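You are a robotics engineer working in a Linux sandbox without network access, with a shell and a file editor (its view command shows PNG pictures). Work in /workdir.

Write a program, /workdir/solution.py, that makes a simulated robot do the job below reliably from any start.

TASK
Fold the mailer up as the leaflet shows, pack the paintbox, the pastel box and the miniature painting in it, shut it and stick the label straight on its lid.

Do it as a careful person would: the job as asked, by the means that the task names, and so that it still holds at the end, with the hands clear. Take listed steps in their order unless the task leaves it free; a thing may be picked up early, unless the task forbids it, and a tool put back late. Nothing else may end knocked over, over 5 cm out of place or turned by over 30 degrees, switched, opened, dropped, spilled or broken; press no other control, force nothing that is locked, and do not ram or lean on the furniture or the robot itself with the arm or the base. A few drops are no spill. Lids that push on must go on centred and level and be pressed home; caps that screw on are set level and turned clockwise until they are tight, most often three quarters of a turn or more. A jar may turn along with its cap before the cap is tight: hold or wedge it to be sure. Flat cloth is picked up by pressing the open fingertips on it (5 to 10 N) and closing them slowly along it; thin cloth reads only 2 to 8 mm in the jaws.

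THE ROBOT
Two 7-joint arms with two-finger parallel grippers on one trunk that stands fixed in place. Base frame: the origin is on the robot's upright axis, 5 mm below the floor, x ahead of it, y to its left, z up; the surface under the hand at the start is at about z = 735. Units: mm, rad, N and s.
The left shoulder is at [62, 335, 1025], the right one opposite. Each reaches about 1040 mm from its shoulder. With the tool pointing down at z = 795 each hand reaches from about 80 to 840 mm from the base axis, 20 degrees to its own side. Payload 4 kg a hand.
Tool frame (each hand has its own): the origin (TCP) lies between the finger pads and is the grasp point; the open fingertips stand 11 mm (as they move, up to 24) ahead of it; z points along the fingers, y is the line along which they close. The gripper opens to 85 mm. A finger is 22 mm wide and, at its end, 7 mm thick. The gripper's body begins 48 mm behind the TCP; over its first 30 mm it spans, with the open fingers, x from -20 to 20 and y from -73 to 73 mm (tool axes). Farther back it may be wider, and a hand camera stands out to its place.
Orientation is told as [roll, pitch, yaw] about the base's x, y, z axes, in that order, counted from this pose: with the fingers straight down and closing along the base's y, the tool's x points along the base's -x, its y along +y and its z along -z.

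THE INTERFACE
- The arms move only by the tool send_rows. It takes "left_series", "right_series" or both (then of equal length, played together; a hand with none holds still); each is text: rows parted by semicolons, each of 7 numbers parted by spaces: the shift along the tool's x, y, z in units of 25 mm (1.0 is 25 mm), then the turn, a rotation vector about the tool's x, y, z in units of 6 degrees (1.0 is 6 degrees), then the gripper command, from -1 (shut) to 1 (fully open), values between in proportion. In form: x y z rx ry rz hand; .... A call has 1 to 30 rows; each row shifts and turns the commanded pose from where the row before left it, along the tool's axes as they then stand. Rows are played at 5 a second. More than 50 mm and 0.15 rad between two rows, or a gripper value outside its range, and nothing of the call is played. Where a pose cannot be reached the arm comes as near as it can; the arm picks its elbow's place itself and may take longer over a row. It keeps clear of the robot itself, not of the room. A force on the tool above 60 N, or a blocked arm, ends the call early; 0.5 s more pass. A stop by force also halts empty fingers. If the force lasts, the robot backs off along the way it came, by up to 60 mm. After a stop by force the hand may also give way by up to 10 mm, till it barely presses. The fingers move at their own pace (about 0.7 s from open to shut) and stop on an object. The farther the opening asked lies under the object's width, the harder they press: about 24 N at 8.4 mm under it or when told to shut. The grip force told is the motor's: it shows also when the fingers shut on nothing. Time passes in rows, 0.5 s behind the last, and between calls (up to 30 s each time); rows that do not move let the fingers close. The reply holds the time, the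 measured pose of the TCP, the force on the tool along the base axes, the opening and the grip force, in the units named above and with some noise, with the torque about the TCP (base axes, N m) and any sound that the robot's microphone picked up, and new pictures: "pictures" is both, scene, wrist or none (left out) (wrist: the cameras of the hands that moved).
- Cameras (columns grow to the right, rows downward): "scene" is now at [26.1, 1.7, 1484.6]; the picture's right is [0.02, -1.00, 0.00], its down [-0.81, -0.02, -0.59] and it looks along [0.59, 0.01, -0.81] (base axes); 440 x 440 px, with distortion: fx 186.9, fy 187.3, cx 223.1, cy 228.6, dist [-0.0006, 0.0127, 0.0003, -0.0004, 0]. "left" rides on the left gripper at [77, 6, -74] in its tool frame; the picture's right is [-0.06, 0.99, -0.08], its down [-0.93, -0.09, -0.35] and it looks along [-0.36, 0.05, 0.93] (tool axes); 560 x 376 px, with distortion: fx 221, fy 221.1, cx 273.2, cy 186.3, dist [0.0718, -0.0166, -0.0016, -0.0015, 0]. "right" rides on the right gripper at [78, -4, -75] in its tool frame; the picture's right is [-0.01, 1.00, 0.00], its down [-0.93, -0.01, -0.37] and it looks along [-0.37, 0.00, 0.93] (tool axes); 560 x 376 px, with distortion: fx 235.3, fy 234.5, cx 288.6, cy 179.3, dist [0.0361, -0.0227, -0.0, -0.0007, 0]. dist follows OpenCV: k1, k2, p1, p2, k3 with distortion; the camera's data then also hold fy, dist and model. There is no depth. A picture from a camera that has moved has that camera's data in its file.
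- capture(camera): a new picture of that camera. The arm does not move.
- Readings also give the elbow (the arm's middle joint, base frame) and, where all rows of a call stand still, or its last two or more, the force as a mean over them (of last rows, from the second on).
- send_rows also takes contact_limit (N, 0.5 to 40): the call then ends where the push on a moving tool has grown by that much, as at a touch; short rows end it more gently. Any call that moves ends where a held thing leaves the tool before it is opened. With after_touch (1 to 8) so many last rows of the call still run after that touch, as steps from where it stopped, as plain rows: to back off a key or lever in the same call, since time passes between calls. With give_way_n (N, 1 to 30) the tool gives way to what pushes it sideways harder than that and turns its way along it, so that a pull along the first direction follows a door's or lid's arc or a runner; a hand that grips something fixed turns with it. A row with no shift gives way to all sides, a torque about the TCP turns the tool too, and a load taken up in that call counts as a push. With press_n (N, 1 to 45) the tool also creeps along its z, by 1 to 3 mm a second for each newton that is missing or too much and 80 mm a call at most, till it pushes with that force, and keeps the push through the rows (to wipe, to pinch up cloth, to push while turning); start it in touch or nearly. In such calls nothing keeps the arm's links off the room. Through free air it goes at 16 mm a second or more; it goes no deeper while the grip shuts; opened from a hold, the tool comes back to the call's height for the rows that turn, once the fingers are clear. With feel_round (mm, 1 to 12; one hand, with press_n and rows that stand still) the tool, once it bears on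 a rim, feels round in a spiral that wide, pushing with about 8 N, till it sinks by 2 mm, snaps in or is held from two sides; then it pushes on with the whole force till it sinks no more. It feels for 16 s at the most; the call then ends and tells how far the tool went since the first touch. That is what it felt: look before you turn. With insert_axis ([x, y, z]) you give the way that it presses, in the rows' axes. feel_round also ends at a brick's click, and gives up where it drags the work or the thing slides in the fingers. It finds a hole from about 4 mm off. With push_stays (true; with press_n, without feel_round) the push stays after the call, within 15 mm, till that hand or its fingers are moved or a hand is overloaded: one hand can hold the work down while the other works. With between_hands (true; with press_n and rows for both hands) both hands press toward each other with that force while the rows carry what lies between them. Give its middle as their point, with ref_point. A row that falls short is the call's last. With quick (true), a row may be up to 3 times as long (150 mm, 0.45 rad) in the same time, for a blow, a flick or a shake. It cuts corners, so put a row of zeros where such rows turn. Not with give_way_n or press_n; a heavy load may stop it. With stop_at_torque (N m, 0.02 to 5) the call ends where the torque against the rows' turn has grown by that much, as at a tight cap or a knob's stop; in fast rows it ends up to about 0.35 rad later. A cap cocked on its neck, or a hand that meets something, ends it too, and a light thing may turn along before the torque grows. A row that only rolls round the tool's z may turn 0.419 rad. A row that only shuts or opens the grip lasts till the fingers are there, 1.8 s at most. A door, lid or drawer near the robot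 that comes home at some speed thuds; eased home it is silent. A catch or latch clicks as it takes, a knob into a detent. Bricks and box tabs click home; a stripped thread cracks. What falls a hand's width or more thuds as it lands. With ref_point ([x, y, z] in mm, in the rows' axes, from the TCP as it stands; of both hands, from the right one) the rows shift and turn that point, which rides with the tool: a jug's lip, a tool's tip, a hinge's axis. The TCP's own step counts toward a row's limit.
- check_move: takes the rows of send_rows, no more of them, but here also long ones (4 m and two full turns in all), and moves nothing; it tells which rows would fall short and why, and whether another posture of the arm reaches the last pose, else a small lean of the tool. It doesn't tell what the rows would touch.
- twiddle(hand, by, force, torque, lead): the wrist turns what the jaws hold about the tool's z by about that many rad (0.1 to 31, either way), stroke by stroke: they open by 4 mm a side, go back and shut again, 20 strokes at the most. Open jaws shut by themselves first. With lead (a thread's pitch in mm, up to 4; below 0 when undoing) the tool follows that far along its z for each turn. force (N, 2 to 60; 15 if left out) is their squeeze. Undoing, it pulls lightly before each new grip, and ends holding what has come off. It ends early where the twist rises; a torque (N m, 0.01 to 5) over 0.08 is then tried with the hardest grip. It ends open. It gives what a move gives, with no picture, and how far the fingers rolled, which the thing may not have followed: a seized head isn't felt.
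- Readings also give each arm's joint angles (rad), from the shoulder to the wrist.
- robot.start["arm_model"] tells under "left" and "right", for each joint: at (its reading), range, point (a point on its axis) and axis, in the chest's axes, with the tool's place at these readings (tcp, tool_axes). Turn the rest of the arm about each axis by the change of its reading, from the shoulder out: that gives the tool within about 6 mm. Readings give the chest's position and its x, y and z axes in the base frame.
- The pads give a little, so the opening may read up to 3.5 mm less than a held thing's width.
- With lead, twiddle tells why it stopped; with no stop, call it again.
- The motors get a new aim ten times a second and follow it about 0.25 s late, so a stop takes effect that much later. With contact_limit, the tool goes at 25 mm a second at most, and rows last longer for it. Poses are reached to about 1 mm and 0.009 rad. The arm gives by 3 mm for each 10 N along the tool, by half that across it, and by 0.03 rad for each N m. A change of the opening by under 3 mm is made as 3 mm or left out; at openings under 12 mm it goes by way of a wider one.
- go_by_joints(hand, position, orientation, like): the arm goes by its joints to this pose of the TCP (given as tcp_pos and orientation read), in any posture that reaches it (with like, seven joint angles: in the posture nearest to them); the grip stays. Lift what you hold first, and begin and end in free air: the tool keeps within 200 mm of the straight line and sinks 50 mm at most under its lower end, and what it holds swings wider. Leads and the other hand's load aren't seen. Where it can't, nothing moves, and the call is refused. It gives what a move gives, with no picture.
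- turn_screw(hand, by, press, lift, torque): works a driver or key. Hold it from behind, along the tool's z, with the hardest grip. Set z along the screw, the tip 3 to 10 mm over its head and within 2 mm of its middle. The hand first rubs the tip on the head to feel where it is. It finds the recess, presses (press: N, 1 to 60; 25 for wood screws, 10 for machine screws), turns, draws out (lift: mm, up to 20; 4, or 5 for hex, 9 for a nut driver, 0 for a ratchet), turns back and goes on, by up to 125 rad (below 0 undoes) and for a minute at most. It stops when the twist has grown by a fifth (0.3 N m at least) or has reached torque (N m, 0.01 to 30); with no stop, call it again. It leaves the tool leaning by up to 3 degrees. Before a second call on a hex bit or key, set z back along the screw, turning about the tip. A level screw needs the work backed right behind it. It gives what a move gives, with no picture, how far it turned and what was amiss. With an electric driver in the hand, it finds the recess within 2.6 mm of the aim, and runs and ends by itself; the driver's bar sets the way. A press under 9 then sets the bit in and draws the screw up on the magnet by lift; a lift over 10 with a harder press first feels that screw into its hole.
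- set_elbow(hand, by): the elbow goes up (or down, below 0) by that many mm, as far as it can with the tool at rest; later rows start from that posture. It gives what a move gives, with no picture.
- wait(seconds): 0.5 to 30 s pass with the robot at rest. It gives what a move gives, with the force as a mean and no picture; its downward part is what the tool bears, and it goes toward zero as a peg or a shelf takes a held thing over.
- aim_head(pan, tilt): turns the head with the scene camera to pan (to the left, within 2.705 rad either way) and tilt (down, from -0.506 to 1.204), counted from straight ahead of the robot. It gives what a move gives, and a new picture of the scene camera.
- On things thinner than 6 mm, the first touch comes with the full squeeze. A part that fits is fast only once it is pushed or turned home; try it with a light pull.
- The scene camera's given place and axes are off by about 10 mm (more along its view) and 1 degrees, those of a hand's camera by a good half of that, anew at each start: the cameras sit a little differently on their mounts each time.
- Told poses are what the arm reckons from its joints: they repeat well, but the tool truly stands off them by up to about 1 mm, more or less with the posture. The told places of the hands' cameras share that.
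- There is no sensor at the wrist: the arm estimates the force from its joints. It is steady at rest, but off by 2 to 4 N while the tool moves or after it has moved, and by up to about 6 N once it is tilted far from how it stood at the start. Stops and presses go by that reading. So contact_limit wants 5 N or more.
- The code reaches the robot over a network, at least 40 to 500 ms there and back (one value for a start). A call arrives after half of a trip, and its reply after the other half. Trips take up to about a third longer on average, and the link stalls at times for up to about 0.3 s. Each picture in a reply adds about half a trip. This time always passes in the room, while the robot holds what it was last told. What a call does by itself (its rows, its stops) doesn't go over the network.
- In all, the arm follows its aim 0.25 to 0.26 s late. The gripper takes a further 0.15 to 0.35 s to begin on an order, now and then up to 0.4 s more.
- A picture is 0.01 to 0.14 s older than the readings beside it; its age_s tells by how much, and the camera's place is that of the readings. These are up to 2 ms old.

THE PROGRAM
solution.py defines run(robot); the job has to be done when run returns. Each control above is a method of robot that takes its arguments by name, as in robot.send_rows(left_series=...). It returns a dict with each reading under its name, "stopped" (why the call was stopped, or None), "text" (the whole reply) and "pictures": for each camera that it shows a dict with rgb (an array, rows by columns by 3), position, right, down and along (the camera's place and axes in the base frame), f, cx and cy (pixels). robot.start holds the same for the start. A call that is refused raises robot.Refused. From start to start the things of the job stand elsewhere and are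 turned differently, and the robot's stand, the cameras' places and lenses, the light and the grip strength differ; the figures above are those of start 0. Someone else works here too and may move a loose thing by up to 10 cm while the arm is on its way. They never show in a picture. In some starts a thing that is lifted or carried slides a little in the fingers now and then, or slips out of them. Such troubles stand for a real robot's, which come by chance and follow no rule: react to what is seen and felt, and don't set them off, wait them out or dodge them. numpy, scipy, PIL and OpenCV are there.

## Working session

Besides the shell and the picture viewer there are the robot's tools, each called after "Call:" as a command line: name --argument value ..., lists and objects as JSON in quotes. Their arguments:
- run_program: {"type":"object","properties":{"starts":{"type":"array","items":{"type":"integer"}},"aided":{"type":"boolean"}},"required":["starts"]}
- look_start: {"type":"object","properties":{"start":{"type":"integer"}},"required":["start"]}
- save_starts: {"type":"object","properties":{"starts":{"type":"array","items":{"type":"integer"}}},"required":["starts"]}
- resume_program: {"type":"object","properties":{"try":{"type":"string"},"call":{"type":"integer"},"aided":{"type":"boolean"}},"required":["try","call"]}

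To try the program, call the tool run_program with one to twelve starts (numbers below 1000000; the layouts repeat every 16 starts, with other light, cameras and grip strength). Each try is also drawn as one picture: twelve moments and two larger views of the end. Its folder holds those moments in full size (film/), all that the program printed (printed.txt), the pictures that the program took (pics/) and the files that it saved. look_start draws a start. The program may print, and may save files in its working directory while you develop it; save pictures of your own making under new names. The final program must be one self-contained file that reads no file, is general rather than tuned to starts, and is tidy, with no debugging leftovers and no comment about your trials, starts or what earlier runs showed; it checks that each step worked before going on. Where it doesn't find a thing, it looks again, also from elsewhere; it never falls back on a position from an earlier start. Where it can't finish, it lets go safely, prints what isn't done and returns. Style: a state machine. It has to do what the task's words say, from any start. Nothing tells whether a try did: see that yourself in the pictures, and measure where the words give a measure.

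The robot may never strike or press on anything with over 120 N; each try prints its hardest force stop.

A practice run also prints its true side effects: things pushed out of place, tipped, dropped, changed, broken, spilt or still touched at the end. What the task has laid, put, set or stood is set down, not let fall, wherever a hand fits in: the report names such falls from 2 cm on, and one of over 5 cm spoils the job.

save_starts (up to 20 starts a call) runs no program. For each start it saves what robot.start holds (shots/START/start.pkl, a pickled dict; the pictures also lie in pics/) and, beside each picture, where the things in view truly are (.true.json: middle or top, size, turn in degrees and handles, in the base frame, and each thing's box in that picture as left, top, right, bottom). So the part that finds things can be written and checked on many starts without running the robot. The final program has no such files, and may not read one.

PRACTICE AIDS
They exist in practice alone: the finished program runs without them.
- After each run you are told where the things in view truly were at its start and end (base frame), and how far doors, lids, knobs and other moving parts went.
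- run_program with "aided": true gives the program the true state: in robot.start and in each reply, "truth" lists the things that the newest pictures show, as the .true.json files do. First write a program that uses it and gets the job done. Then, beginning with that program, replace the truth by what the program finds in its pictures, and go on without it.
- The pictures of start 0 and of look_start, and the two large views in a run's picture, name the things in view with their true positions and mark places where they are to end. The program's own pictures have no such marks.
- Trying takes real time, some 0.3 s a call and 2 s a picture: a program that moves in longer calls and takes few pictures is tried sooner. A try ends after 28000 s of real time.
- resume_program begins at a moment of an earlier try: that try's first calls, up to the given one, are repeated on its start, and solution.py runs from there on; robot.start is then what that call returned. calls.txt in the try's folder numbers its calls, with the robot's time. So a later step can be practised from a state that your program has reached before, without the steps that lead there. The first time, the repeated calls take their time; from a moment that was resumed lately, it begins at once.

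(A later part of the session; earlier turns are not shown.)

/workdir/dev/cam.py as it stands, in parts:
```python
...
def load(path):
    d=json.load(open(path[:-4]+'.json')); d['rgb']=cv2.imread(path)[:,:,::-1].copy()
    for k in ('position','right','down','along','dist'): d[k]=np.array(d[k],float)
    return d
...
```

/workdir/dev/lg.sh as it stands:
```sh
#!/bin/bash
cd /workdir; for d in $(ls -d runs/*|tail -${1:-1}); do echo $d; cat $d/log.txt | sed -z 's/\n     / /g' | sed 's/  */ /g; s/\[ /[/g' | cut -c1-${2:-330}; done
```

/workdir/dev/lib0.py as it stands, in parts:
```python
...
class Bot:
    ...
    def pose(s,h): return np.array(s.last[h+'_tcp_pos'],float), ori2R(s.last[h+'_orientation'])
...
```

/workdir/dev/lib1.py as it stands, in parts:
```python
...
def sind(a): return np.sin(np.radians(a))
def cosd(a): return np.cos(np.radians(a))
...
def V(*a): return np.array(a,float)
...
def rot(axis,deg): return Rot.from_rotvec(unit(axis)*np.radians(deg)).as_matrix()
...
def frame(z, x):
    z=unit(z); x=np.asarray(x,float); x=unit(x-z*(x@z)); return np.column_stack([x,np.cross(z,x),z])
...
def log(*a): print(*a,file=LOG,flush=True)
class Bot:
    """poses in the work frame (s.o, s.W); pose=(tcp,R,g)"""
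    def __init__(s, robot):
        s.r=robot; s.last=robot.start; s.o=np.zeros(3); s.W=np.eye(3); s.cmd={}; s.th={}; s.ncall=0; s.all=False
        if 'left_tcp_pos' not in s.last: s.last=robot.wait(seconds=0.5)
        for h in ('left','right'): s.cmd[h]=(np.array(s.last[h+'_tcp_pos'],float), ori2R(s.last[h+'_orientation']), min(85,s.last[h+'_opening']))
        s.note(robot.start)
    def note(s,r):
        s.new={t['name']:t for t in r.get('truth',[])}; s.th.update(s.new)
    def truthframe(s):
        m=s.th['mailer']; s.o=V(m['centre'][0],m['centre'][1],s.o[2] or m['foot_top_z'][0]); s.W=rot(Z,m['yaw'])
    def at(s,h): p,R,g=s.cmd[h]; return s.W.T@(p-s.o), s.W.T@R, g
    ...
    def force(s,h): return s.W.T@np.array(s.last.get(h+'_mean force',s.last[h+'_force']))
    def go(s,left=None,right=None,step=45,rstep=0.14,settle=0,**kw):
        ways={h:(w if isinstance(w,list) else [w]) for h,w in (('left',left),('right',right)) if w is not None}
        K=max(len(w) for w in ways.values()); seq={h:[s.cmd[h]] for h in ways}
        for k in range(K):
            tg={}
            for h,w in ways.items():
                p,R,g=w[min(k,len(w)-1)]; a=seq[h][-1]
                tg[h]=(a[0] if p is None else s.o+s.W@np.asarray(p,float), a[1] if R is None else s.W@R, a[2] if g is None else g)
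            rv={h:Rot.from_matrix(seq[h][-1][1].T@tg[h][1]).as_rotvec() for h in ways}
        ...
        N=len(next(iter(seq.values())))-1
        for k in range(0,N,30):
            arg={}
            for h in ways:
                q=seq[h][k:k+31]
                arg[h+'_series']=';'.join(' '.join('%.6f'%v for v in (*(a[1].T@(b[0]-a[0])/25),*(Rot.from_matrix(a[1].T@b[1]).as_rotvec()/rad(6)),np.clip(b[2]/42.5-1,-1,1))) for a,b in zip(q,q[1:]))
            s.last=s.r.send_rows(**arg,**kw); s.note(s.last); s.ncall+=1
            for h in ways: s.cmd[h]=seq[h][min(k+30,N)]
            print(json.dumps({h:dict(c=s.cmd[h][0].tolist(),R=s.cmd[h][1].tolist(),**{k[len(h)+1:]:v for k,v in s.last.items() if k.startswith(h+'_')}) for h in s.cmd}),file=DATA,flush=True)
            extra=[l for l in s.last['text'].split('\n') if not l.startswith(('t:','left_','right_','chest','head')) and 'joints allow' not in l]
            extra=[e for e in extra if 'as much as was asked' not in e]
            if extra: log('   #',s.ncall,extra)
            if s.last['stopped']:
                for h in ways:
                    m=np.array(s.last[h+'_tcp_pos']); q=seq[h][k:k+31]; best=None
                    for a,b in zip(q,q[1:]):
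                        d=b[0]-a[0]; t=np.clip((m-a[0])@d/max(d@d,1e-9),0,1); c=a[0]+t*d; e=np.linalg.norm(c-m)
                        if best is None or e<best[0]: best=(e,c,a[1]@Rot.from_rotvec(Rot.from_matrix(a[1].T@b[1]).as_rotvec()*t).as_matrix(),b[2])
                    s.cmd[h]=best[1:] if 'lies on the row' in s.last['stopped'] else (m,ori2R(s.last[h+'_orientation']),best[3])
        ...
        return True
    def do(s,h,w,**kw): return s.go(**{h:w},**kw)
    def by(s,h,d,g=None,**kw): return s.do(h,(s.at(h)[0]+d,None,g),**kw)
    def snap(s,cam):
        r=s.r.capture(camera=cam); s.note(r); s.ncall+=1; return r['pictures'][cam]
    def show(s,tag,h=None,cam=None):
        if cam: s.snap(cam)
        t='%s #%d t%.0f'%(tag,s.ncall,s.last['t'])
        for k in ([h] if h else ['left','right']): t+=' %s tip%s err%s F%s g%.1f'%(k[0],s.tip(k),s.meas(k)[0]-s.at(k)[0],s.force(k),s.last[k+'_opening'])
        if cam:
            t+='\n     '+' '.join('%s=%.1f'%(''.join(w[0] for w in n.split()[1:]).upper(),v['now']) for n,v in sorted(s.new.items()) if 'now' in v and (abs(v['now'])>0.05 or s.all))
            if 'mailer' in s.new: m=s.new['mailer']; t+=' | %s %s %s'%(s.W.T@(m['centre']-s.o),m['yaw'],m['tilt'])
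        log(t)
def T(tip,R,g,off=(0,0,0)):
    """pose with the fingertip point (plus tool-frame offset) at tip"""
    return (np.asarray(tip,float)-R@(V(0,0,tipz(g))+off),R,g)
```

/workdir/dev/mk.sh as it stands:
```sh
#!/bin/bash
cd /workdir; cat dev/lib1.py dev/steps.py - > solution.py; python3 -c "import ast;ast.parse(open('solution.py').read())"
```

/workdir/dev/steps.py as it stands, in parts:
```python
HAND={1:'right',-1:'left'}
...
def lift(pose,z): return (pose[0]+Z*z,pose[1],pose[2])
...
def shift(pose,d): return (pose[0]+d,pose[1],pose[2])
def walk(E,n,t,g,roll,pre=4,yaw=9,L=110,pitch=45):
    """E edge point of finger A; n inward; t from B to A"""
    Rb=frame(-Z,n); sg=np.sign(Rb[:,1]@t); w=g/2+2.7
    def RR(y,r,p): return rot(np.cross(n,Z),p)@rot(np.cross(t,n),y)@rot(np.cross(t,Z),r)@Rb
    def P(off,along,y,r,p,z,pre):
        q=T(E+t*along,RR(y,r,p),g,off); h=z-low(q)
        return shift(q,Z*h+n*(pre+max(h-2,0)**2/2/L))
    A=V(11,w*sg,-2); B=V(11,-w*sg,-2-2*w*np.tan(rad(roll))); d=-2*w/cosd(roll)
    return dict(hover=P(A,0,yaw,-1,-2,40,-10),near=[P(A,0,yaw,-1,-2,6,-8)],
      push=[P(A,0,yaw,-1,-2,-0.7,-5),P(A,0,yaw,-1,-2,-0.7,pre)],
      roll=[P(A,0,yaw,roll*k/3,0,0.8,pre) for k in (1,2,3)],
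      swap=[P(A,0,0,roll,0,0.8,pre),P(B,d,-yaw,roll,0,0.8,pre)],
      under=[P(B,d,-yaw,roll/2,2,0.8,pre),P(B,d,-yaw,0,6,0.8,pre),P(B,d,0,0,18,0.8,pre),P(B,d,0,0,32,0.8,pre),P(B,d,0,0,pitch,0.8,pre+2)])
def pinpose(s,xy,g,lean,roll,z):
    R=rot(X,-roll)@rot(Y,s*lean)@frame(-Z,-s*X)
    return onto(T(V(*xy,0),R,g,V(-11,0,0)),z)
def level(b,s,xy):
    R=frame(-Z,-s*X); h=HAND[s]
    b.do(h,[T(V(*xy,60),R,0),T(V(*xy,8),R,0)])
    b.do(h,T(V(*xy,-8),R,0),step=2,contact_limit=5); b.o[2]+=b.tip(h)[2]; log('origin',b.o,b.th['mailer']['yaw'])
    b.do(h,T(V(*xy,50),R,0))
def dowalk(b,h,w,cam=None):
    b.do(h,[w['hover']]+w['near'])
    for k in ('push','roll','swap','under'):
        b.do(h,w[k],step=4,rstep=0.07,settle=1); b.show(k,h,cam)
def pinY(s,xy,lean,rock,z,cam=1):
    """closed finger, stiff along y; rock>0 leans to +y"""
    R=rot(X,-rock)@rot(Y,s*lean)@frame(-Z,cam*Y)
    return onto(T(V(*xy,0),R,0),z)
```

Call:
resume_program --try "017_start15" --call 9 --aided true

```text
start 15: the program ran to its end; ended at 74 s after 33 calls; force stops 0; side effects: none; picture: runs/019_start15/film.png
truly, at the start (base frame, mm): mailer middle [397.0, -26.0, 728.0], turned -89.0 degrees; paintbox middle [585.0, 221.0, 734.0], turned -107.0 degrees; mailer inside top [401.0, -26.0, 729.0], turned -89.0 degrees; pastel box middle [474.0, 366.0, 734.0], turned -70.0 degrees; miniature painting middle [643.0, 422.0, 735.0], turned 37.0 degrees; label middle [447.0, -392.0, 801.0], turned -101.0 degrees; mailer left inner wall middle [394.0, 183.0, 728.0], turned to 0.0 degrees (shut 90.0, open 0.0); leaflet middle [837.0, 313.0, 859.0], turned -89.0 degrees; mailer left lid wing middle [579.0, 90.0, 728.0], turned to 0.0 degrees (shut 90.0, open 0.0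); mailer left back ear middle [486.0, 96.0, 728.0], turned to 0.0 degrees (shut 90.0, open 0.0); mailer left wall top middle [394.0, 146.0, 728.0], turned to 0.0 degrees (shut 90.0, open 0.0); mailer back wall middle [490.0, -25.0, 728.0], turned to -0.0 degrees (shut 90.0, open 0.0); mailer right back ear middle [490.0, -145.0, 728.0], turned to 0.0 degrees (shut 90.0, open 0.0); mailer right outer wall middle [399.0, -160.0, 728.0], turned to -0.0 degrees (shut 90.0, open 0.0); mailer left outer wall middle [395.0, 107.0, 728.0], turned to -0.0 degrees (shut 90.0, open 0.0); mailer lid middle [581.0, -23.0, 728.0], turned to -0.0 degrees (shut 90.0, open 0.0)
truly, at the end (base frame, mm): mailer middle [474.0, -25.0, 728.0], turned -89.0 degrees; paintbox middle [585.0, 221.0, 734.0], turned -107.0 degrees; mailer inside top [478.0, -25.0, 729.0], turned -89.0 degrees; pastel box middle [474.0, 366.0, 734.0], turned -70.0 degrees; miniature painting middle [643.0, 422.0, 735.0], turned 37.0 degrees; label middle [447.0, -392.0, 801.0], turned -101.0 degrees; mailer left front ear middle [380.0, 94.0, 728.0], turned to 0.0 degrees (shut 90.0, open 0.0); mailer right front ear middle [386.0, -147.0, 728.0], turned to 0.0 degrees (shut 90.0, open 0.0); mailer front wall middle [382.0, -27.0, 728.0], turned to 0.0 degrees (shut 90.0, open 0.0); mailer left outer wall middle [471.0, 109.0, 728.0], turned to -0.0 degrees (shut 90.0, open 0.0); mailer right outer wall middle [477.0, -158.0, 728.0], turned to -0.0 degrees (shut 90.0, open 0.0); mailer left wall top middle [470.0, 147.0, 728.0], turned to 0.1 degrees (shut 90.0, open 0.0); mailer right wall top middle [478.0, -197.0, 728.0], turned to 0.1 degrees (shut 90.0, open 0.0); mailer left inner wall middle [470.0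, 185.0, 728.0], turned to 0.0 degrees (shut 90.0, open 0.0); mailer right inner wall middle [479.0, -234.0, 728.0], turned to 0.0 degrees (shut 90.0, open 0.0); mailer left back ear middle [563.0, 98.0, 728.0], turned to 0.0 degrees (shut 90.0, open 0.0)
truly, parts that move: mailer left inner wall turns from 90 (shut) to 0 (open) degrees: 0 at the start, 0 to 0 on the way, 0 at the end; mailer left lid wing turns from 90 (shut) to 0 (open) degrees: 0 at the start, 0 to 0 on the way, 0 at the end; mailer left back ear turns from 90 (shut) to 0 (open) degrees: 0 at the start, 0 to 0 on the way, 0 at the end; mailer left wall top turns from 90 (shut) to 0 (open) degrees: 0 at the start, 0 to 0.1 on the way, 0.1 at the end; mailer back wall turns from 90 (shut) to 0 (open) degrees: -0 at the start, -0 to -0 on the way, 0 at the end; mailer right back ear turns from 90 (shut) to 0 (open) degrees: 0 at the start, 0 to 0 on the way, 0 at the end; mailer right outer wall turns from 90 (shut) to 0 (open) degrees: -0 at the start, -0 to -0 on the way, -0 at the end; mailer left outer wall turns from 90 (shut) to 0 (open) degrees: -0 at the start, -0 to -0 on the way, -0 at the end
```

```bash
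cd /workdir; dev/lg.sh | sed 's/tip\[[^]]*\]//g; s/g0.0//g' | head -14; tail -2 runs/019*/data.txt | head -1 | cut -c1-700
```

```text
runs/019_start15
free #3 t21 l  err[0.3 -0.2 -0.3] F[0.1 -0.7 -0.8]  r  err[-0.2 0.2 -0.4] F[-1.2 0. 0.3] 
press #4 t23 l  err[0.5 0.2 9.7] F[-3.6 -6. 19.8]  r  err[-0.4 -0.3 9.9] F[-0.1 -5.3 20.3] 
(4, 0) #5 t25 l  err[-3.4 0.3 9.7] F[-9. -5.5 20.4]  r  err[-4.3 -0.3 9.9] F[-4.7 -4.8 20. ] 
(-4, 0) #6 t26 l  err[4.5 0.2 9.7] F[2.2 -5.1 18.8]  r  err[3.6 -0.3 9.9] F[4.5 -6. 21.4] 
(0, 4) #7 t28 l  err[0.5 -3.6 9.7] F[-2. -10. 21.1]  r  err[-0.3 -3.9 9.8] F[-0. -11.3 22.9] 
(0, -4) #8 t30 l  err[0.5 4.1 9.7] F[-2.7 -1.7 17. ]  r  err[-0.4 3.7 9.9] F[-0.9 0.3 18.7] 
free #11 t35 l  err[-0.3 -0.1 -0.6] F[0.3 -0.8 -1.6]  r  err[-0.2 -0.1 -1.1] F[0.1 0.7 -0.6] 
press #12 t37 l  err[-0.3 -0.2 9.8] F[-0.3 -2. 21.8]  r  err[-0.3 -0.3 9.8] F[2. -5.1 20. ] 
(4, 0) #13 t38 l  err[-4.1 -0.2 9.8] F[-6.1 -2.7 22.9]  r  err[-4.1 -0.3 9.8] F[-2.6 -3.5 18.8] 
(-4, 0) #14 t40 l  err[3.5 -0.2 9.7] F[5. -1.3 20.4]  r  err[3.6 -0.1 9.9] F[6.7 -6.8 21.5] 
(0, 4) #15 t42 l  err[-0.3 -3.9 9.8] F[-2.6 -7.3 23.1]  r  err[-0.3 -3.9 9.8] F[3.1 -10.9 21.7] 
(0, -4) #16 t44 l  err[-0.3 3.6 9.8] F[2.1 3.2 20.6]  r  err[-0.4 3.8 9.9] F[0.8 1.4 18.5] 
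free #19 t49 l  err[-0.4 -0.2 -1.2] F[-0.3 0.7 -0.6]  r  err[-0.6 1.1 -0.7] F[-0.6 -0.1 0. ] 
{"left": {"c": [307.77361756394225, 101.11815801945998, 740.1167807552994], "R": [[0.017452406437283453, -0.9998476951563914, -9.06451999568429e-18], [-0.9998476951563913, -0.01745240643728348, -7.206260772981708e-17], [-7.189343455849318e-17, -1.0320805344415253e-17, -1.0000000000000002]], "tcp_pos": [311.5, 100.9, 749.8], "orientation": [-0.012, 0.0, 1.592], "force": [3.4, 3.0, 25.7], "mean force": [3.35, 3.1, 25.81], "wrist_torque": [0.43, -0.05, -0.15], "opening": 0.0, "gripper_force": 16.2, "joint angles": [0.665, 0.648, -0.105, 2.22, 0.264, 0.276, 0.55], "elbow": [263.0, 178.2, 1361.0]}, "right": {"c": [312.27633842476143, -156.84254733088895, 740.1167807552994], "R": [[-0.017452406437
```

```bash
cd /workdir; cat > dev/kin.py <<'E'
import numpy as np, pickle
from scipy.spatial.transform import Rotation as Rot
def fk(m,q,chest):
    R=np.eye(3); t=np.array(chest,float); P=[];A=[]
    for p,a,d in zip(np.array(m['point']),np.array(m['axis']),np.array(q)-m['at']):
        P.append(R@p+t); A.append(R@a); S=Rot.from_rotvec(a*d).as_matrix(); t=t+R@(p-S@p); R=R@S
    return R@m['tcp']+t, R@np.array(m['tool_axes']).T, np.array(P), np.array(A)
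E
cat > t4.py <<'E'
import sys,json; sys.path.insert(0,'dev')
from kin import *
from scipy.optimize import nnls
np.set_printoptions(precision=2,suppress=True,linewidth=200)
st=pickle.load(open('shots/15/start.pkl','rb'))
R0=np.diag([-1.,1,-1]); rows=[];rhs=[];D=[]
for l in open('runs/019_start15/data.txt'):
    d=json.loads(l)
    for h,v in d.items():
        if 'mean force' not in v: continue
        p,R,P,A=fk(st['arm_model'][h],v['joint angles'],st['chest position'])
        J=np.vstack([np.cross(A,p-P).T,A.T]); W=np.r_[v['mean force'],np.array(v['wrist_torque'])*1000]
        Rm=Rot.from_euler('xyz',v['orientation']).as_matrix()@R0
        e=np.r_[np.array(v['tcp_pos'])-v['c'],Rot.from_matrix(Rm@np.array(v['R']).T).as_rotvec()]
        w=np.array([1,1,1,200,200,200]); rows.append(w[:,None]*J*(J.T@W)); rhs.append(w*e); D.append((p-v['tcp_pos'],W[:3],J))
c,_=nnls(np.vstack(rows)/1e6,np.hstack(rhs)); print('K Nm/rad',1000/c)
res=np.array([r@c/1e6-b for r,b in zip(rows,rhs)]); print(res.std(0),np.array(rhs).std(0)); print(np.abs([d[0] for d in D]).max(0))
for i in (2,3,14,15,38,39): J=D[i][2][:3]; print(J@np.diag(c/1e6)@J.T*10)
E
python3 t4.py
```

```text
K Nm/rad [  716.75   450.54  1054.34 44466.81   264.7    156.94      inf]
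[1.29 1.76 2.69 1.02 0.92 0.71] [2.21 2.29 3.91 0.95 1.18 0.58]
[1.87 0.74 1.11]
[[ 6.64 -1.44  2.62]
 [-1.44  7.29 -0.35]
 [ 2.62 -0.35  4.17]]
[[ 8.07 -0.78  3.17]
 [-0.78  8.49  0.87]
 [ 3.17  0.87  6.45]]
[[ 7.23  1.27  1.33]
 [ 1.27  5.41 -0.49]
 [ 1.33 -0.49  2.82]]
[[ 6.64 -2.7   1.66]
 [-2.7   8.51  1.72]
 [ 1.66  1.72  6.58]]
[[ 4.68 -1.81  1.59]
 [-1.81  6.92 -1.35]
 [ 1.59 -1.35  2.56]]
[[8.   0.41 1.44]
 [0.41 2.99 1.18]
 [1.44 1.18 2.1 ]]/workdir/t4.py:16: RuntimeWarning: divide by zero encountered in divide
  c,_=nnls(np.vstack(rows)/1e6,np.hstack(rhs)); print('K Nm/rad',1000/c)
```

```bash
cd /workdir; cat >> t4.py <<'E'
print(np.c_[np.array(rhs),res][[2,3,4,5,6,7,14,15,26,27,28,29,38,39,40,41]])
E
python3 t4.py 2>/dev/null | tail -16;  dev/lg.sh | sed 's/tip\[[^]]*\]//g; s/g0.0//g' | tail -12
```

```text
[[ 0.2  -0.51  9.68  0.02 -0.8   0.75  0.7   2.93 -3.1   1.19 -0.05 -0.4 ]
 [-0.28  0.35  9.88 -0.01  0.4   0.07  1.76  1.63  1.18  1.06 -1.86  0.2 ]
 [ 0.23  3.39  9.68  0.81 -0.58  0.75  0.37  2.81 -2.89  1.52  0.2   0.04]
 [-0.35  4.25  9.88  0.6   0.01 -0.13  1.85  1.56  1.53  1.38 -1.85  0.78]
 [ 0.27 -4.51  9.68 -0.38 -1.01  0.35  1.87  2.64 -3.06  0.2  -0.94 -0.53]
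 [-0.21 -3.65  9.88 -0.41  0.59 -0.33  1.77  1.89  1.27  0.56 -1.76  0.25]
 [-0.23  0.33  9.82 -1.01 -1.16 -0.64  1.45 -1.6  -4.    0.99  0.4   0.31]
 [-0.26  0.31  9.82  1.43 -0.3   0.44  0.22  3.22  2.24  0.87 -0.42  1.14]
 [-0.24 -0.73  9.77 -0.77 -0.95 -0.31  3.81 -0.6  -5.42  0.58 -2.01 -0.13]
 [ 0.5   0.97  9.97 -1.   -0.77 -0.2   0.52  1.88 -3.81  2.31 -0.58  1.26]
 [-0.31  3.07  9.77  1.03 -0.92  0.09  3.73 -1.99 -5.59 -0.55 -1.52  0.03]
 [ 0.43  4.77  9.97  0.4  -0.56  0.86 -1.49  1.06 -3.31  1.97  0.21  1.25]
 [-0.07 -0.29  9.68  0.02 -1.    0.95  1.77 -0.45 -4.32 -0.58 -0.51 -1.08]
 [-0.28  0.07  9.68 -0.01  0.8   0.27  2.34  2.64 -4.14  2.07 -2.4  -0.09]
 [-0.14  3.61  9.68  0.62 -0.99  1.15  1.84 -0.58 -3.98  0.56  0.1  -0.74]
 [-0.35  3.97  9.68  0.79  0.81  0.27  0.87  0.92 -3.73  1.78 -2.08  0.54]]
free #19 t49 l  err[-0.4 -0.2 -1.2] F[-0.3 0.7 -0.6]  r  err[-0.6 1.1 -0.7] F[-0.6 -0.1 0. ] 
press #20 t51 l  err[0.7 -0.3 9.8] F[-0.1 -2.5 26. ]  r  err[-1. 0.5 10. ] F[0.1 -1.7 30.6] 
(4, 0) #21 t53 l  err[-3.1 -0.3 9.8] F[-7.3 -2.3 26.7]  r  err[-4.8 0.5 10. ] F[-6.8 -0.1 29.8] 
(-4, 0) #22 t55 l  err[4.5 -0.2 9.8] F[8.3 -2.6 25.3]  r  err[2.8 0.5 10. ] F[6.5 -2.8 31.6] 
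(0, 4) #23 t56 l  err[0.7 -4.1 9.8] F[-0.9 -7.3 27.8]  r  err[-0.9 -3.2 10. ] F[1.6 -6.9 31.7] 
(0, -4) #24 t58 l  err[0.7 3.5 9.8] F[-0.3 1.3 24.2]  r  err[-0.9 4.3 10. ] F[-2.5 4. 29.6] 
free #27 t64 l  err[0.1 -0.7 -0.4] F[0.9 -0.8 -1.2]  r  err[0.1 -0.4 -0.8] F[-1.6 1.2 -1.5] 
press #28 t66 l  err[0.3 -0.1 9.7] F[-2.3 -3.2 24.7]  r  err[-0.1 -0.3 9.7] F[1.8 -2. 29.8] 
(4, 0) #29 t68 l  err[-3.6 -0.1 9.7] F[-8.9 -2. 28.5]  r  err[-4. -0.3 9.7] F[-6.5 -4. 28.7] 
(-4, 0) #30 t69 l  err[4.2 -0.1 9.7] F[3.9 -5. 25.9]  r  err[3.9 -0.3 9.7] F[10.1 -1.2 31.3] 
(0, 4) #31 t71 l  err[0.3 -3.9 9.7] F[-1.6 -9.7 28.6]  r  err[-0.1 -4.1 9.7] F[0.5 -7.6 30.9] 
(0, -4) #32 t73 l  err[0.3 3.7 9.7] F[-3. 3.4 25.8]  r  err[-0.1 3.5 9.7] F[3.2 1.7 29.1] 
```

```bash
cd /workdir; python3 - <<'E'
s=open('t4.py').read()
s=s.replace("rows.append(w[:,None]*J*(J.T@W))","z=R[:,2]; Fz=z*(z@W[:3]); rows.append(w[:,None]*np.c_[J*(J.T@W),np.r_[Fz,0,0,0]*1e5,np.r_[W[:3]-Fz,0,0,0]*1e5,np.r_[0,0,0,W[3:]]])")
s=s.replace("print('K Nm/rad',1000/c)","print('K Nm/rad',1000/c,c)")
open('t4.py','w').write(s)
E
python3 t4.py 2>/dev/null | head -3
```

```text
K Nm/rad [1129.14 1419.27 1070.09  953.77  540.11  609.18     inf  332.16  565.69   91.06] [ 0.89  0.7   0.93  1.05  1.85  1.64  0.    3.01  1.77 10.98]
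[0.64 0.77 0.89 0.54 0.61 0.57] [2.21 2.29 3.91 0.95 1.18 0.58]
[1.87 0.74 1.11]
```

```bash
cd /workdir
python3 - <<'E'
s=open('dev/lib1.py').read()
s=s.replace("    def do(s,h,w","""    def comp(s,h):
        m=ARM[h]; R=np.eye(3); t=np.zeros(3); P=[];A=[]
        for p,a,d in zip(np.array(m['point']),np.array(m['axis']),np.array(s.last[h+'_joint angles'])-m['at']):
            P.append(R@p+t); A.append(R@a); S=Rot.from_rotvec(a*d).as_matrix(); t=t+R@(p-S@p); R=R@S
        J=np.cross(A,R@m['tcp']+t-np.array(P)).T; Q=s.cmd[h][1]
        return s.W.T@(J@np.diag([1/1.1e6]*4+[1/5.7e5]*3)@J.T+Q@np.diag([.17,.17,.3])@Q.T)@s.W
    def do(s,h,w""",1)
import pickle
s=s.replace("class Bot:","ARM=%r\nclass Bot:"%pickle.load(open('shots/15/start.pkl','rb'))['arm_model'],1)
open('dev/lib1.py','w').write(s)
E
cat >> dev/steps.py <<'E'
def pin(b,h,pose,F=30,lat=(0,0),hov=50):
    b.do(h,[lift(pose,hov),lift(pose,6)])
    d=b.comp(h)@V(*lat,-F)
    b.do(h,[pose,shift(pose,d)],step=4,settle=2); return d
E
dev/mk.sh <<'E'
def run(robot):
    b=Bot(robot); b.o[2]=726.1; b.snap('right'); b.truthframe()
    s=1; M,P=HAND[s],HAND[-s]
    p=(-s*50,49)
    d=pin(b,P,pinY(-s,p,30,6,3),32); b.show('pin',P,M)
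    w=walk(V(s*20,-127.1,0),Y,s*X,44,16)
    b.do(M,lift(w['hover'],30))
    dowalk(b,M,w,M)
    b.do(P,[shift(pinY(-s,p,30,r,3),d) for r in (0,-6)],rstep=0.05,settle=2); b.show('rock',None,M)
    b.snap('scene')
E
```

```text
(no output)
```

Call:
resume_program --try "017_start15" --call 9 --aided true

```text
start 15: the program ran to its end; ended at 45 s after 17 calls; force stops 0; side effects: art box is still touched; art box front is still touched; picture: runs/020_start15/film.png
truly, at the start (base frame, mm): mailer middle [397.0, -26.0, 728.0], turned -89.0 degrees; paintbox middle [585.0, 221.0, 734.0], turned -107.0 degrees; mailer inside top [401.0, -26.0, 729.0], turned -89.0 degrees; pastel box middle [474.0, 366.0, 734.0], turned -70.0 degrees; miniature painting middle [643.0, 422.0, 735.0], turned 37.0 degrees; label middle [447.0, -392.0, 801.0], turned -101.0 degrees; mailer left inner wall middle [394.0, 183.0, 728.0], turned to 0.0 degrees (shut 90.0, open 0.0); leaflet middle [837.0, 313.0, 859.0], turned -89.0 degrees; mailer left lid wing middle [579.0, 90.0, 728.0], turned to 0.0 degrees (shut 90.0, open 0.0); mailer left back ear middle [486.0, 96.0, 728.0], turned to 0.0 degrees (shut 90.0, open 0.0); mailer left wall top middle [394.0, 146.0, 728.0], turned to 0.0 degrees (shut 90.0, open 0.0); mailer back wall middle [490.0, -25.0, 728.0], turned to -0.0 degrees (shut 90.0, open 0.0); mailer right back ear middle [490.0, -145.0, 728.0], turned to 0.0 degrees (shut 90.0, open 0.0); mailer right outer wall middle [399.0, -160.0, 728.0], turned to -0.0 degrees (shut 90.0, open 0.0); mailer left outer wall middle [395.0, 107.0, 728.0], turned to -0.0 degrees (shut 90.0, open 0.0); mailer lid middle [581.0, -23.0, 728.0], turned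 to -0.0 degrees (shut 90.0, open 0.0)
truly, at the end (base frame, mm): mailer middle [476.0, -25.0, 732.0], turned -88.0 degrees; paintbox middle [585.0, 221.0, 734.0], turned -107.0 degrees; mailer inside top [480.0, -25.0, 733.0], turned -88.0 degrees; pastel box middle [474.0, 366.0, 734.0], turned -70.0 degrees; miniature painting middle [643.0, 422.0, 735.0], turned 37.0 degrees; label middle [447.0, -392.0, 801.0], turned -101.0 degrees; mailer front wall middle [386.0, -29.0, 747.0], turned to 13.4 degrees (shut 90.0, open 0.0); mailer left back ear middle [563.0, 98.0, 728.0], turned to 0.0 degrees (shut 90.0, open 0.0); mailer back wall middle [568.0, -22.0, 728.0], turned to 4.3 degrees (shut 90.0, open 0.0); mailer left outer wall middle [471.0, 108.0, 733.0], turned to 1.1 degrees (shut 90.0, open 0.0); mailer left front ear middle [382.0, 92.0, 747.0], turned to 0.0 degrees (shut 90.0, open 0.0); mailer left wall top middle [470.0, 146.0, 733.0], turned to 0.1 degrees (shut 90.0, open 0.0); mailer right front ear middle [391.0, -149.0, 747.0], turned to 0.0 degrees (shut 90.0, open 0.0); mailer left lid wing middle [655.0, 94.0, 728.0], turned to 0.0 degrees (shut 90.0, open 0.0); mailer lid middle [659.0, -19.0, 728.0], turned to -0.0 degrees (shut 90.0, open 0.0); mailer left inner wall middle [469.0, 184.0, 734.0], turned to 0.0 degrees (shut 90.0, open 0.0)
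truly, parts that move: mailer left inner wall turns from 90 (shut) to 0 (open) degrees: 0 at the start, 0 to 0 on the way, 0 at the end; mailer left lid wing turns from 90 (shut) to 0 (open) degrees: 0 at the start, 0 to 0 on the way, 0 at the end; mailer left back ear turns from 90 (shut) to 0 (open) degrees: 0 at the start, 0 to 0 on the way, 0 at the end; mailer left wall top turns from 90 (shut) to 0 (open) degrees: 0 at the start, 0 to 0.1 on the way, 0.1 at the end; mailer back wall turns from 90 (shut) to 0 (open) degrees: -0 at the start, -0 to 6.3 on the way, 4.3 at the end; mailer right back ear turns from 90 (shut) to 0 (open) degrees: 0 at the start, 0 to 0 on the way, 0 at the end; mailer right outer wall turns from 90 (shut) to 0 (open) degrees: -0 at the start, -0 to -0 on the way, 0 at the end; mailer left outer wall turns from 90 (shut) to 0 (open) degrees: -0 at the start, -0 to 1.3 on the way, 1.1 at the end
```

```bash
/workdir/dev/lg.sh
```

```text
runs/020_start15
pin #4 t24 l tip[-50. 49. 4.6] err[2.6 4.7 15.8] F[-0.3 -0.1 25. ] g0.0 LWT=0.1 RWT=0.1 | [0. 0. 1.9] -89.0 0
push #8 t31 r tip[-2.5 -141.6 1. ] err[0.1 -3.5 0.6] F[-0.8 -7.5 5.6] g44.8 LWT=0.1 | [0. 0. 1.9] -89.0 0
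roll #10 t34 r tip[-0.3 -139.6 7.7] err[0.9 -2.7 -0.8] F[0.8 -6.4 2.1] g44.8 BW=3.2 FW=3.5 LOW=0.6 LWT=0.1 | [0. 1. 4.9] -88.0 3
swap #12 t36 r tip[-5. -141.1 7.8] err[0.2 -3.6 -0.7] F[-0.2 -5.6 2.2] g44.5 BW=3.2 FW=3.5 LOW=0.6 LWT=0.1 | [0. 1. 4.9] -88.0 3
under #14 t41 r tip[-6.6 -116.4 7.7] err[0.2 -2. -0.8] F[-0.5 -4.4 0.5] g43.7 BW=6.3 FW=8.2 LOW=1.3 LWT=0.1 | [0. 2. 7.9] -88.0 6
rock #16 t44 l tip[-50. 49.7 5.9] err[2.5 5.5 17. ] F[1.6 2.5 27.8] g0.0 r tip[-6.5 -115.7 8. ] err[0.3 -1.2 -0.5] F[-0.6 -3.1 0.3] g44.1 BW=4.3 FW=13.4 LOW=1.1 LWT=0.1 | [0. 2. 5.9] -88.0 4
```

```bash
cd /workdir && sed -i 's/-2,-0.7,-5),P(A,0,yaw,-1,-2,-0.7,pre)/-2,-0.2,-5),P(A,0,yaw,-1,-2,-0.2,pre)/' dev/steps.py && cat >> dev/steps.py <<'E'
def touch(p,n,R,g,gap=0):
    """fingertip centre over p, its most advanced corner on the plane through p; n = push direction"""
    adv=max((R@V(x,y,0))@n for x in (-11,11) for y in (-g/2-5.5,g/2+5.5))
    return T(p-n*(adv+gap),R,g)
def frontpt(a,r,x): return V(x,-57.5-r*cosd(a)-1.5*sind(a),1.5+r*sind(a)-1.5*cosd(a))
def backpt(a,r,x): return frontpt(a,r,x)*V(1,-1,1)
def front1(b,s,x):
    R=rot(X,45)@frame(-Z,Y)
    def F(a): return T(frontpt(a,69.6,x),R,44,V(11,0,-14)) if a<=45 else T(frontpt(a,55.6,x),R,44,V(11,0,0))
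    b.do(HAND[s],[F(a) for a in (28,36,45,55,66)],step=6,settle=1); b.show('f66',None,HAND[s])
    b.do(HAND[s],[F(45),F(30),shift(F(30),V(0,-25,-5)),shift(F(30),V(0,-30,40))],step=12); b.show('frel',None,HAND[s])
def backpose(s,a,gap=0,x=None):
    pitch=np.interp(a,[10,20,100,160],[45,58,58,45]); yaw=np.interp(a,[20,60,110,160],[0,18,22,10])
    R=rot(Z,s*yaw)@rot(Y,s*pitch)@frame(-Z,-s*X)
    x=np.interp(a,[10,25],[140,124]) if x is None else x
    return touch(backpt(a,138,s*x),V(0,-sind(a),cosd(a)),R,np.interp(a,[10,30],[14,0]),gap)
E
dev/mk.sh <<'E'
def run(robot):
    b=Bot(robot); b.o=V(474,-25,726.1); b.W=rot(Z,-89)
    s=1; M,P=HAND[s],HAND[-s]
    front1(b,s,-6)
    b.by(P,V(0,0,50),step=15)
    b.snap(M); b.truthframe()
    pin(b,P,pinpose(-s,(-s*10,-12),0,30,-10,3),36); b.show('pin',P,M)
    w=walk(V(s*148,208,0),-s*X,Y,14,30,yaw=14,pre=3.5,L=200)
    b.do(M,[lift(b.at(M),60),shift(w['hover'],V(s*40,-250,80)),lift(w['hover'],30)])
    dowalk(b,M,w,M)
    b.do(M,[backpose(s,a) for a in range(12,41,4)],step=10,settle=1); b.show('b40',None,M)
    b.do(M,[backpose(s,a) for a in range(45,96,5)],step=15,settle=1); b.show('b95',None,P)
    b.do(M,[backpose(s,a) for a in range(90,44,-5)],step=15,settle=1); b.show('b45',None,P)
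    b.snap('scene')
E
```

```text
(no output)
```

Call:
resume_program --try "020_start15" --call 26 --aided true

```text
start 15: the program ran to its end; ended at 91 s after 26 calls; force stops 1, the hardest at 73 N; side effects: art box is still touched; picture: runs/021_start15/film.png
truly, at the start (base frame, mm): mailer middle [397.0, -26.0, 728.0], turned -89.0 degrees; paintbox middle [585.0, 221.0, 734.0], turned -107.0 degrees; mailer inside top [401.0, -26.0, 729.0], turned -89.0 degrees; pastel box middle [474.0, 366.0, 734.0], turned -70.0 degrees; miniature painting middle [643.0, 422.0, 735.0], turned 37.0 degrees; label middle [447.0, -392.0, 801.0], turned -101.0 degrees; mailer left inner wall middle [394.0, 183.0, 728.0], turned to 0.0 degrees (shut 90.0, open 0.0); leaflet middle [837.0, 313.0, 859.0], turned -89.0 degrees; mailer left lid wing middle [579.0, 90.0, 728.0], turned to 0.0 degrees (shut 90.0, open 0.0); mailer left back ear middle [486.0, 96.0, 728.0], turned to 0.0 degrees (shut 90.0, open 0.0); mailer left wall top middle [394.0, 146.0, 728.0], turned to 0.0 degrees (shut 90.0, open 0.0); mailer back wall middle [490.0, -25.0, 728.0], turned to -0.0 degrees (shut 90.0, open 0.0); mailer right back ear middle [490.0, -145.0, 728.0], turned to 0.0 degrees (shut 90.0, open 0.0); mailer right outer wall middle [399.0, -160.0, 728.0], turned to -0.0 degrees (shut 90.0, open 0.0); mailer left outer wall middle [395.0, 107.0, 728.0], turned to -0.0 degrees (shut 90.0, open 0.0); mailer lid middle [581.0, -23.0, 728.0], turned to -0.0 degrees (shut 90.0, open 0.0)
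truly, at the end (base frame, mm): mailer middle [475.0, -25.0, 728.0], turned -87.0 degrees; paintbox middle [585.0, 221.0, 734.0], turned -107.0 degrees; mailer inside top [479.0, -25.0, 729.0], turned -87.0 degrees; pastel box middle [474.0, 366.0, 734.0], turned -70.0 degrees; miniature painting middle [643.0, 422.0, 735.0], turned 37.0 degrees; label middle [447.0, -392.0, 801.0], turned -101.0 degrees; mailer front wall middle [387.0, -29.0, 744.0], turned to 27.8 degrees (shut 90.0, open 0.0); mailer right lid wing middle [664.0, -128.0, 739.0], turned to 24.8 degrees (shut 90.0, open 0.0); mailer back wall middle [568.0, -21.0, 728.0], turned to 0.3 degrees (shut 90.0, open 0.0); mailer left outer wall middle [470.0, 108.0, 728.0], turned to 0.3 degrees (shut 90.0, open 0.0); mailer left front ear middle [383.0, 91.0, 743.0], turned to 0.0 degrees (shut 90.0, open 0.0); mailer right back ear middle [572.0, -142.0, 728.0], turned to 0.0 degrees (shut 90.0, open 0.0); mailer right front ear middle [394.0, -150.0, 743.0], turned to 0.0 degrees (shut 90.0, open 0.0); mailer right outer wall middle [481.0, -159.0, 728.0], turned to 0.2 degrees (shut 90.0, open 0.0); mailer left back ear middle [561.0, 99.0, 728.0], turned to 0.0 degrees (shut 90.0, open 0.0); mailer left wall top middle [468.0, 146.0, 728.0], turned to 0.1 degrees (shut 90.0, open 0.0)
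truly, parts that move: mailer left inner wall turns from 90 (shut) to 0 (open) degrees: 0 at the start, 0 to 0 on the way, 0 at the end; mailer left lid wing turns from 90 (shut) to 0 (open) degrees: 0 at the start, 0 to 0 on the way, 0 at the end; mailer left back ear turns from 90 (shut) to 0 (open) degrees: 0 at the start, 0 to 0 on the way, 0 at the end; mailer left wall top turns from 90 (shut) to 0 (open) degrees: 0 at the start, 0 to 0.1 on the way, 0.1 at the end; mailer back wall turns from 90 (shut) to 0 (open) degrees: -0 at the start, -0 to 6.3 on the way, 0.3 at the end; mailer right back ear turns from 90 (shut) to 0 (open) degrees: 0 at the start, 0 to 0 on the way, 0 at the end; mailer right outer wall turns from 90 (shut) to 0 (open) degrees: -0 at the start, -0 to 0.3 on the way, 0.2 at the end; mailer left outer wall turns from 90 (shut) to 0 (open) degrees: -0 at the start, -0 to 1.3 on the way, 0.3 at the end
```

```bash
/workdir/dev/lg.sh; tail -3 /workdir/runs/020*/calls.txt
```

```text
runs/021_start15
f66 #2 t48 l tip[-49.9 49.6 5.1] err[0.1 -0.1 -0.5] F[1.8 2.8 26.8] g0.0 r tip[-6.3 -89.2 42.4] err[-0.3 0.1 -1.5] F[-1. -3.1 -4. ] g44.1 BW=2.1 FW=59.3 LOW=0.7 LWT=0.1 | [0. 2. 3.9] -88.0 2
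frel #4 t51 l tip[-50.1 49.5 4.4] err[-0. -0.2 -1.2] F[1.8 2.3 25.7] g0.0 r tip[-6.4 -145.1 56.4] err[-0.5 1.2 -0.9] F[-1. 2.4 -2.3] g43.7 FW=27.9 LOW=0.6 LWT=0.1 | [0. 2. 1.9] -88.0 0
 # 7 ['stops so far: 1, the hardest at 73 N', 'stopped in row 13 (left hand): the force on the tool passed its limit at 73 N (the readings are from after the stop); the commanded pose is now the measured one']
 # 8 ['stops so far: 1, the hardest at 73 N']
pin #9 t60 l tip[-0.9 -15.3 7.9] err[4.1 3.8 18. ] F[-1.2 -4.1 32.2] g0.0 FW=27.8 LOW=0.3 LWT=0.1 ROW=0.2 RWT=0.1 | [2.1 2.9 1.9] -88.0 0
 # 10 ['stops so far: 1, the hardest at 73 N']
 # 11 ['stops so far: 1, the hardest at 73 N']
 # 12 ['stops so far: 1, the hardest at 73 N']
push #13 t69 r tip[161.9 202.1 0.7] err[4.2 0.8 0.2] F[4.2 0.9 0.9] g12.9 FW=27.8 LOW=0.3 LWT=0.1 ROW=0.2 | [2.1 2.9 1.9] -88.0 0
 # 14 ['stops so far: 1, the hardest at 73 N']
roll #15 t72 r tip[160.3 204.6 6.7] err[3.5 1.1 -0.3] F[2.8 1.9 -1.5] g13.3 BW=1.2 FW=27.8 LOW=0.3 LWT=0.1 RLW=7.5 ROW=0.2 | [1.1 3. 1.9] -88.0 0
 # 16 ['stops so far: 1, the hardest at 73 N']
swap #17 t75 r tip[162.3 198. 6.5] err[3.8 0.4 -0.6] F[3.1 2. -1.6] g12.9 BW=0.9 FW=27.8 LOW=0.3 LWT=0.1 RLW=7.0 ROW=0.2 | [1.1 3. 1.9] -88.0 0
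 # 18 ['stops so far: 1, the hardest at 73 N']
under #19 t80 r tip[140.9 196.2 9.1] err[1.3 0.7 0.5] F[2.1 0.2 -1.5] g13.3 BW=2.1 FW=27.8 LOW=0.3 L=0.4 RLW=21.4 ROW=0.2 | [1.1 3. 1.9] -87.0 0
 # 20 ['stops so far: 1, the hardest at 73 N']
b40 #21 t83 l tip[-1. -15.1 7.9] err[4. 4. 18.] F[-0.6 -3.6 32.5] g0.0 r tip[125.4 172.4 80.5] err[1.4 0.8 0.1] F[-0.6 -0.7 -1.1] g0.0 BW=0.3 FW=27.8 LOW=0.3 LWT=0.1 RLW=24.8 ROW=0.2 | [1.1 3. 1.9] -87.0 0
 # 22 ['stops so far: 1, the hardest at 73 N']
b95 #23 t87 l tip[-1. -15.1 7.9] err[4. 4. 18.] F[-0.6 -3.5 32.4] g0.0 r tip[124.1 54.2 139.7] err[0.1 0.7 0.1] F[-1. 0.8 0.2] g0.0 BW=0.3 FW=27.8 LOW=0.3 LWT=0.1 ROW=0.2 RWT=0.1 | [1.1 3. 1.9] -87.0 0
 # 24 ['stops so far: 1, the hardest at 73 N']
b45 #25 t90 l tip[-1. -15.1 7.9] err[4. 4. 18.] F[-0.7 -3.6 32.6] g0.0 r tip[124.8 164.2 90.7] err[0.8 0. 0.6] F[0.1 -1. -1. ] g0.0 BW=0.3 FW=27.8 LOW=0.3 LWT=0.1 L=-0.5 RLW=24.8 ROW=0.2 | [1.1 3. 1.9] -87.0 0
24 44.1 s send_rows
25 44.4 s capture
26 44.7 s capture
```

```bash
cd /workdir && python3 - <<'E'
s=open('dev/lib1.py').read()
i=s.index("            print(json.dumps({h:dict"); j=s.index("            extra=[l for l")
s=s[:i]+s[j:]
s=s.replace("    def go(s,left=None,right=None,step=45,rstep=0.14,settle=0,**kw):","""    def save(s): print(json.dumps(dict(n=s.ncall,o=s.o.tolist(),W=s.W.tolist(),cmd={h:[c[0].tolist(),c[1].tolist(),float(c[2])] for h,c in s.cmd.items()},last={k:v for k,v in s.last.items() if k.startswith(('left_','right_')) or k=='t'})),file=DATA,flush=True)
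    def go(s,*a,**k):
        r=s.go_(*a,**k); s.save(); return r
    def go_(s,left=None,right=None,step=45,rstep=0.14,settle=0,**kw):""")
s=s.replace("""        if 'left_tcp_pos' not in s.last: s.last=robot.wait(seconds=0.5)
""","""        if STATE: s.last=STATE['last']
""")
s=s.replace("""        s.note(robot.start)
""","""        if STATE: s.o=np.array(STATE['o']); s.W=np.array(STATE['W']); s.ncall=STATE['n']; s.cmd={h:(np.array(c[0]),np.array(c[1]),c[2]) for h,c in STATE['cmd'].items()}
        s.note(robot.start)
""")
s=s.replace("s.note(r); s.ncall+=1; return","s.note(r); s.ncall+=1; s.save(); return")
s=s.replace("if 'as much as was asked' not in e]","if 'as much as was asked' not in e and 'stops so far' not in e]")
s=s.replace("abs(v['now'])>0.05","abs(v['now'])>0.6")
s=s.replace("t+=' | %s %s %s'%(s.W.T@(m['centre']-s.o),m['yaw'],m['tilt'])","t+=' | %s %d %d'%((s.W.T@(m['centre']-s.o)).round().astype(int),m['yaw'],m['tilt'])")
open('dev/lib1.py','w').write(s)
E
cat > dev/mk.sh <<'E'
#!/bin/bash
# mk.sh [try call] < body
cd /workdir
if [ -n "$1" ]; then echo "STATE=$(grep -h "^{\"n\": $2," runs/$1_*/data.txt | tail -1)" > /tmp/st.py; else echo "STATE=None" > /tmp/st.py; fi
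cat /tmp/st.py dev/lib1.py dev/steps.py - > solution.py; python3 -c "import ast;ast.parse(open('solution.py').read())"
E
cat >> dev/steps.py <<'E'
def stage1(b,s):
    M,P=HAND[s],HAND[-s]
    p=(-s*50,49)
    d=pin(b,P,pinY(-s,p,30,6,3),34)
    w=walk(V(s*25,-127.1,0),Y,s*X,44,16)
    b.do(M,lift(w['hover'],30))
    dowalk(b,M,w)
    b.do(P,[shift(pinY(-s,p,30,r,3),d) for r in (0,-9)],rstep=0.07)
    front1(b,s,0)
    b.by(P,V(0,0,50),step=15)
    b.snap(M); b.truthframe()
    pin(b,P,pinpose(-s,(-s*10,-12),0,30,-10,3),36)
    w=walk(V(s*148,208,0),-s*X,Y,14,30,yaw=14,pre=3.5,L=90)
    b.do(M,[lift(b.at(M),60),shift(w['hover'],V(s*40,-250,80)),lift(w['hover'],30)])
    dowalk(b,M,w)
def sidept(s,x0,a,r,y): return V(s*(x0+r*cosd(a)+1.5*sind(a)),y,1.5+r*sind(a)-1.5*cosd(a))
def about(pose,c,R): return (c+R@(pose[0]-c),R@pose[1],pose[2])
E
dev/mk.sh <<'E'
def run(robot):
    b=Bot(robot); b.truthframe()
    def both(y,z,**kw): b.go(left=pinpose(-1,(-110,y),0,20,0,z),right=pinpose(1,(110,y),0,20,0,z),**kw)
    both(30,120); both(30,15); both(30,-2,step=5,settle=2); both(115,-2,step=15,settle=2); both(115,60,step=15)
    b.snap('right'); b.truthframe()
    level(b,1,(190,110))
    s=1; M,P=HAND[s],HAND[-s]
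    stage1(b,s); b.show('under',M,M)
    def F(a,r,p): return T(sidept(s,87,a,r,197),rot(Y,s*p)@frame(-Z,-s*X),14,V(11,0,0))
    b.do(M,[F(40,46,45),F(55,46,40),F(75,46,35),F(90,46,30)],step=8,settle=1); b.show('w90',M,M)
    b.do(M,[F(60,50,30),F(35,75,30),lift(F(35,80,30),50)],step=15,settle=1); b.show('wrel',M,M)
E
```

```text
(no output)
```

Call:
run_program --starts '[15]' --aided true

```text
start 15: the program ran to its end; ended at 82 s after 37 calls; force stops 0; side effects: art box is still touched; picture: runs/022_start15/film.png
truly, at the start (base frame, mm): mailer middle [397.0, -26.0, 728.0], turned -89.0 degrees; paintbox middle [585.0, 221.0, 734.0], turned -107.0 degrees; mailer inside top [401.0, -26.0, 729.0], turned -89.0 degrees; pastel box middle [474.0, 366.0, 734.0], turned -70.0 degrees; miniature painting middle [643.0, 422.0, 735.0], turned 37.0 degrees; label middle [447.0, -392.0, 801.0], turned -101.0 degrees; mailer left inner wall middle [394.0, 183.0, 728.0], turned to 0.0 degrees (shut 90.0, open 0.0); leaflet middle [837.0, 313.0, 859.0], turned -89.0 degrees; mailer left lid wing middle [579.0, 90.0, 728.0], turned to 0.0 degrees (shut 90.0, open 0.0); mailer left back ear middle [486.0, 96.0, 728.0], turned to 0.0 degrees (shut 90.0, open 0.0); mailer left wall top middle [394.0, 146.0, 728.0], turned to 0.0 degrees (shut 90.0, open 0.0); mailer back wall middle [490.0, -25.0, 728.0], turned to -0.0 degrees (shut 90.0, open 0.0); mailer right back ear middle [490.0, -145.0, 728.0], turned to 0.0 degrees (shut 90.0, open 0.0); mailer right outer wall middle [399.0, -160.0, 728.0], turned to -0.0 degrees (shut 90.0, open 0.0); mailer left outer wall middle [395.0, 107.0, 728.0], turned to -0.0 degrees (shut 90.0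, open 0.0); mailer lid middle [581.0, -23.0, 728.0], turned to -0.0 degrees (shut 90.0, open 0.0)
truly, at the end (base frame, mm): mailer middle [472.0, -23.0, 728.0], turned -88.0 degrees; paintbox middle [585.0, 221.0, 734.0], turned -107.0 degrees; mailer inside top [476.0, -23.0, 729.0], turned -88.0 degrees; pastel box middle [474.0, 366.0, 734.0], turned -70.0 degrees; miniature painting middle [643.0, 422.0, 735.0], turned 37.0 degrees; label middle [447.0, -392.0, 801.0], turned -101.0 degrees; mailer front wall middle [384.0, -26.0, 744.0], turned to 28.9 degrees (shut 90.0, open 0.0); mailer back wall middle [565.0, -19.0, 728.0], turned to -0.0 degrees (shut 90.0, open 0.0); mailer right lid wing middle [659.0, -121.0, 746.0], turned to 43.6 degrees (shut 90.0, open 0.0); mailer left outer wall middle [467.0, 110.0, 728.0], turned to 0.4 degrees (shut 90.0, open 0.0); mailer left front ear middle [380.0, 94.0, 744.0], turned to 0.0 degrees (shut 90.0, open 0.0); mailer right outer wall middle [477.0, -156.0, 728.0], turned to 0.3 degrees (shut 90.0, open 0.0); mailer right front ear middle [390.0, -147.0, 744.0], turned to 0.0 degrees (shut 90.0, open 0.0); mailer left back ear middle [558.0, 101.0, 728.0], turned to 0.0 degrees (shut 90.0, open 0.0); mailer left wall top middle [465.0, 149.0, 728.0], turned to 0.1 degrees (shut 90.0, open 0.0); mailer right back ear middle [568.0, -140.0, 728.0], turned to 0.0 degrees (shut 90.0, open 0.0)
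truly, parts that move: mailer left inner wall turns from 90 (shut) to 0 (open) degrees: 0 at the start, 0 to 0 on the way, 0 at the end; mailer left lid wing turns from 90 (shut) to 0 (open) degrees: 0 at the start, 0 to 0 on the way, 0 at the end; mailer left back ear turns from 90 (shut) to 0 (open) degrees: 0 at the start, 0 to 0 on the way, 0 at the end; mailer left wall top turns from 90 (shut) to 0 (open) degrees: 0 at the start, 0 to 0.1 on the way, 0.1 at the end; mailer back wall turns from 90 (shut) to 0 (open) degrees: -0 at the start, -0 to 6 on the way, -0 at the end; mailer right back ear turns from 90 (shut) to 0 (open) degrees: 0 at the start, 0 to 0 on the way, 0 at the end; mailer right outer wall turns from 90 (shut) to 0 (open) degrees: -0 at the start, -0 to 0.3 on the way, 0.3 at the end; mailer left outer wall turns from 90 (shut) to 0 (open) degrees: -0 at the start, -0 to 1.2 on the way, 0.4 at the end
```

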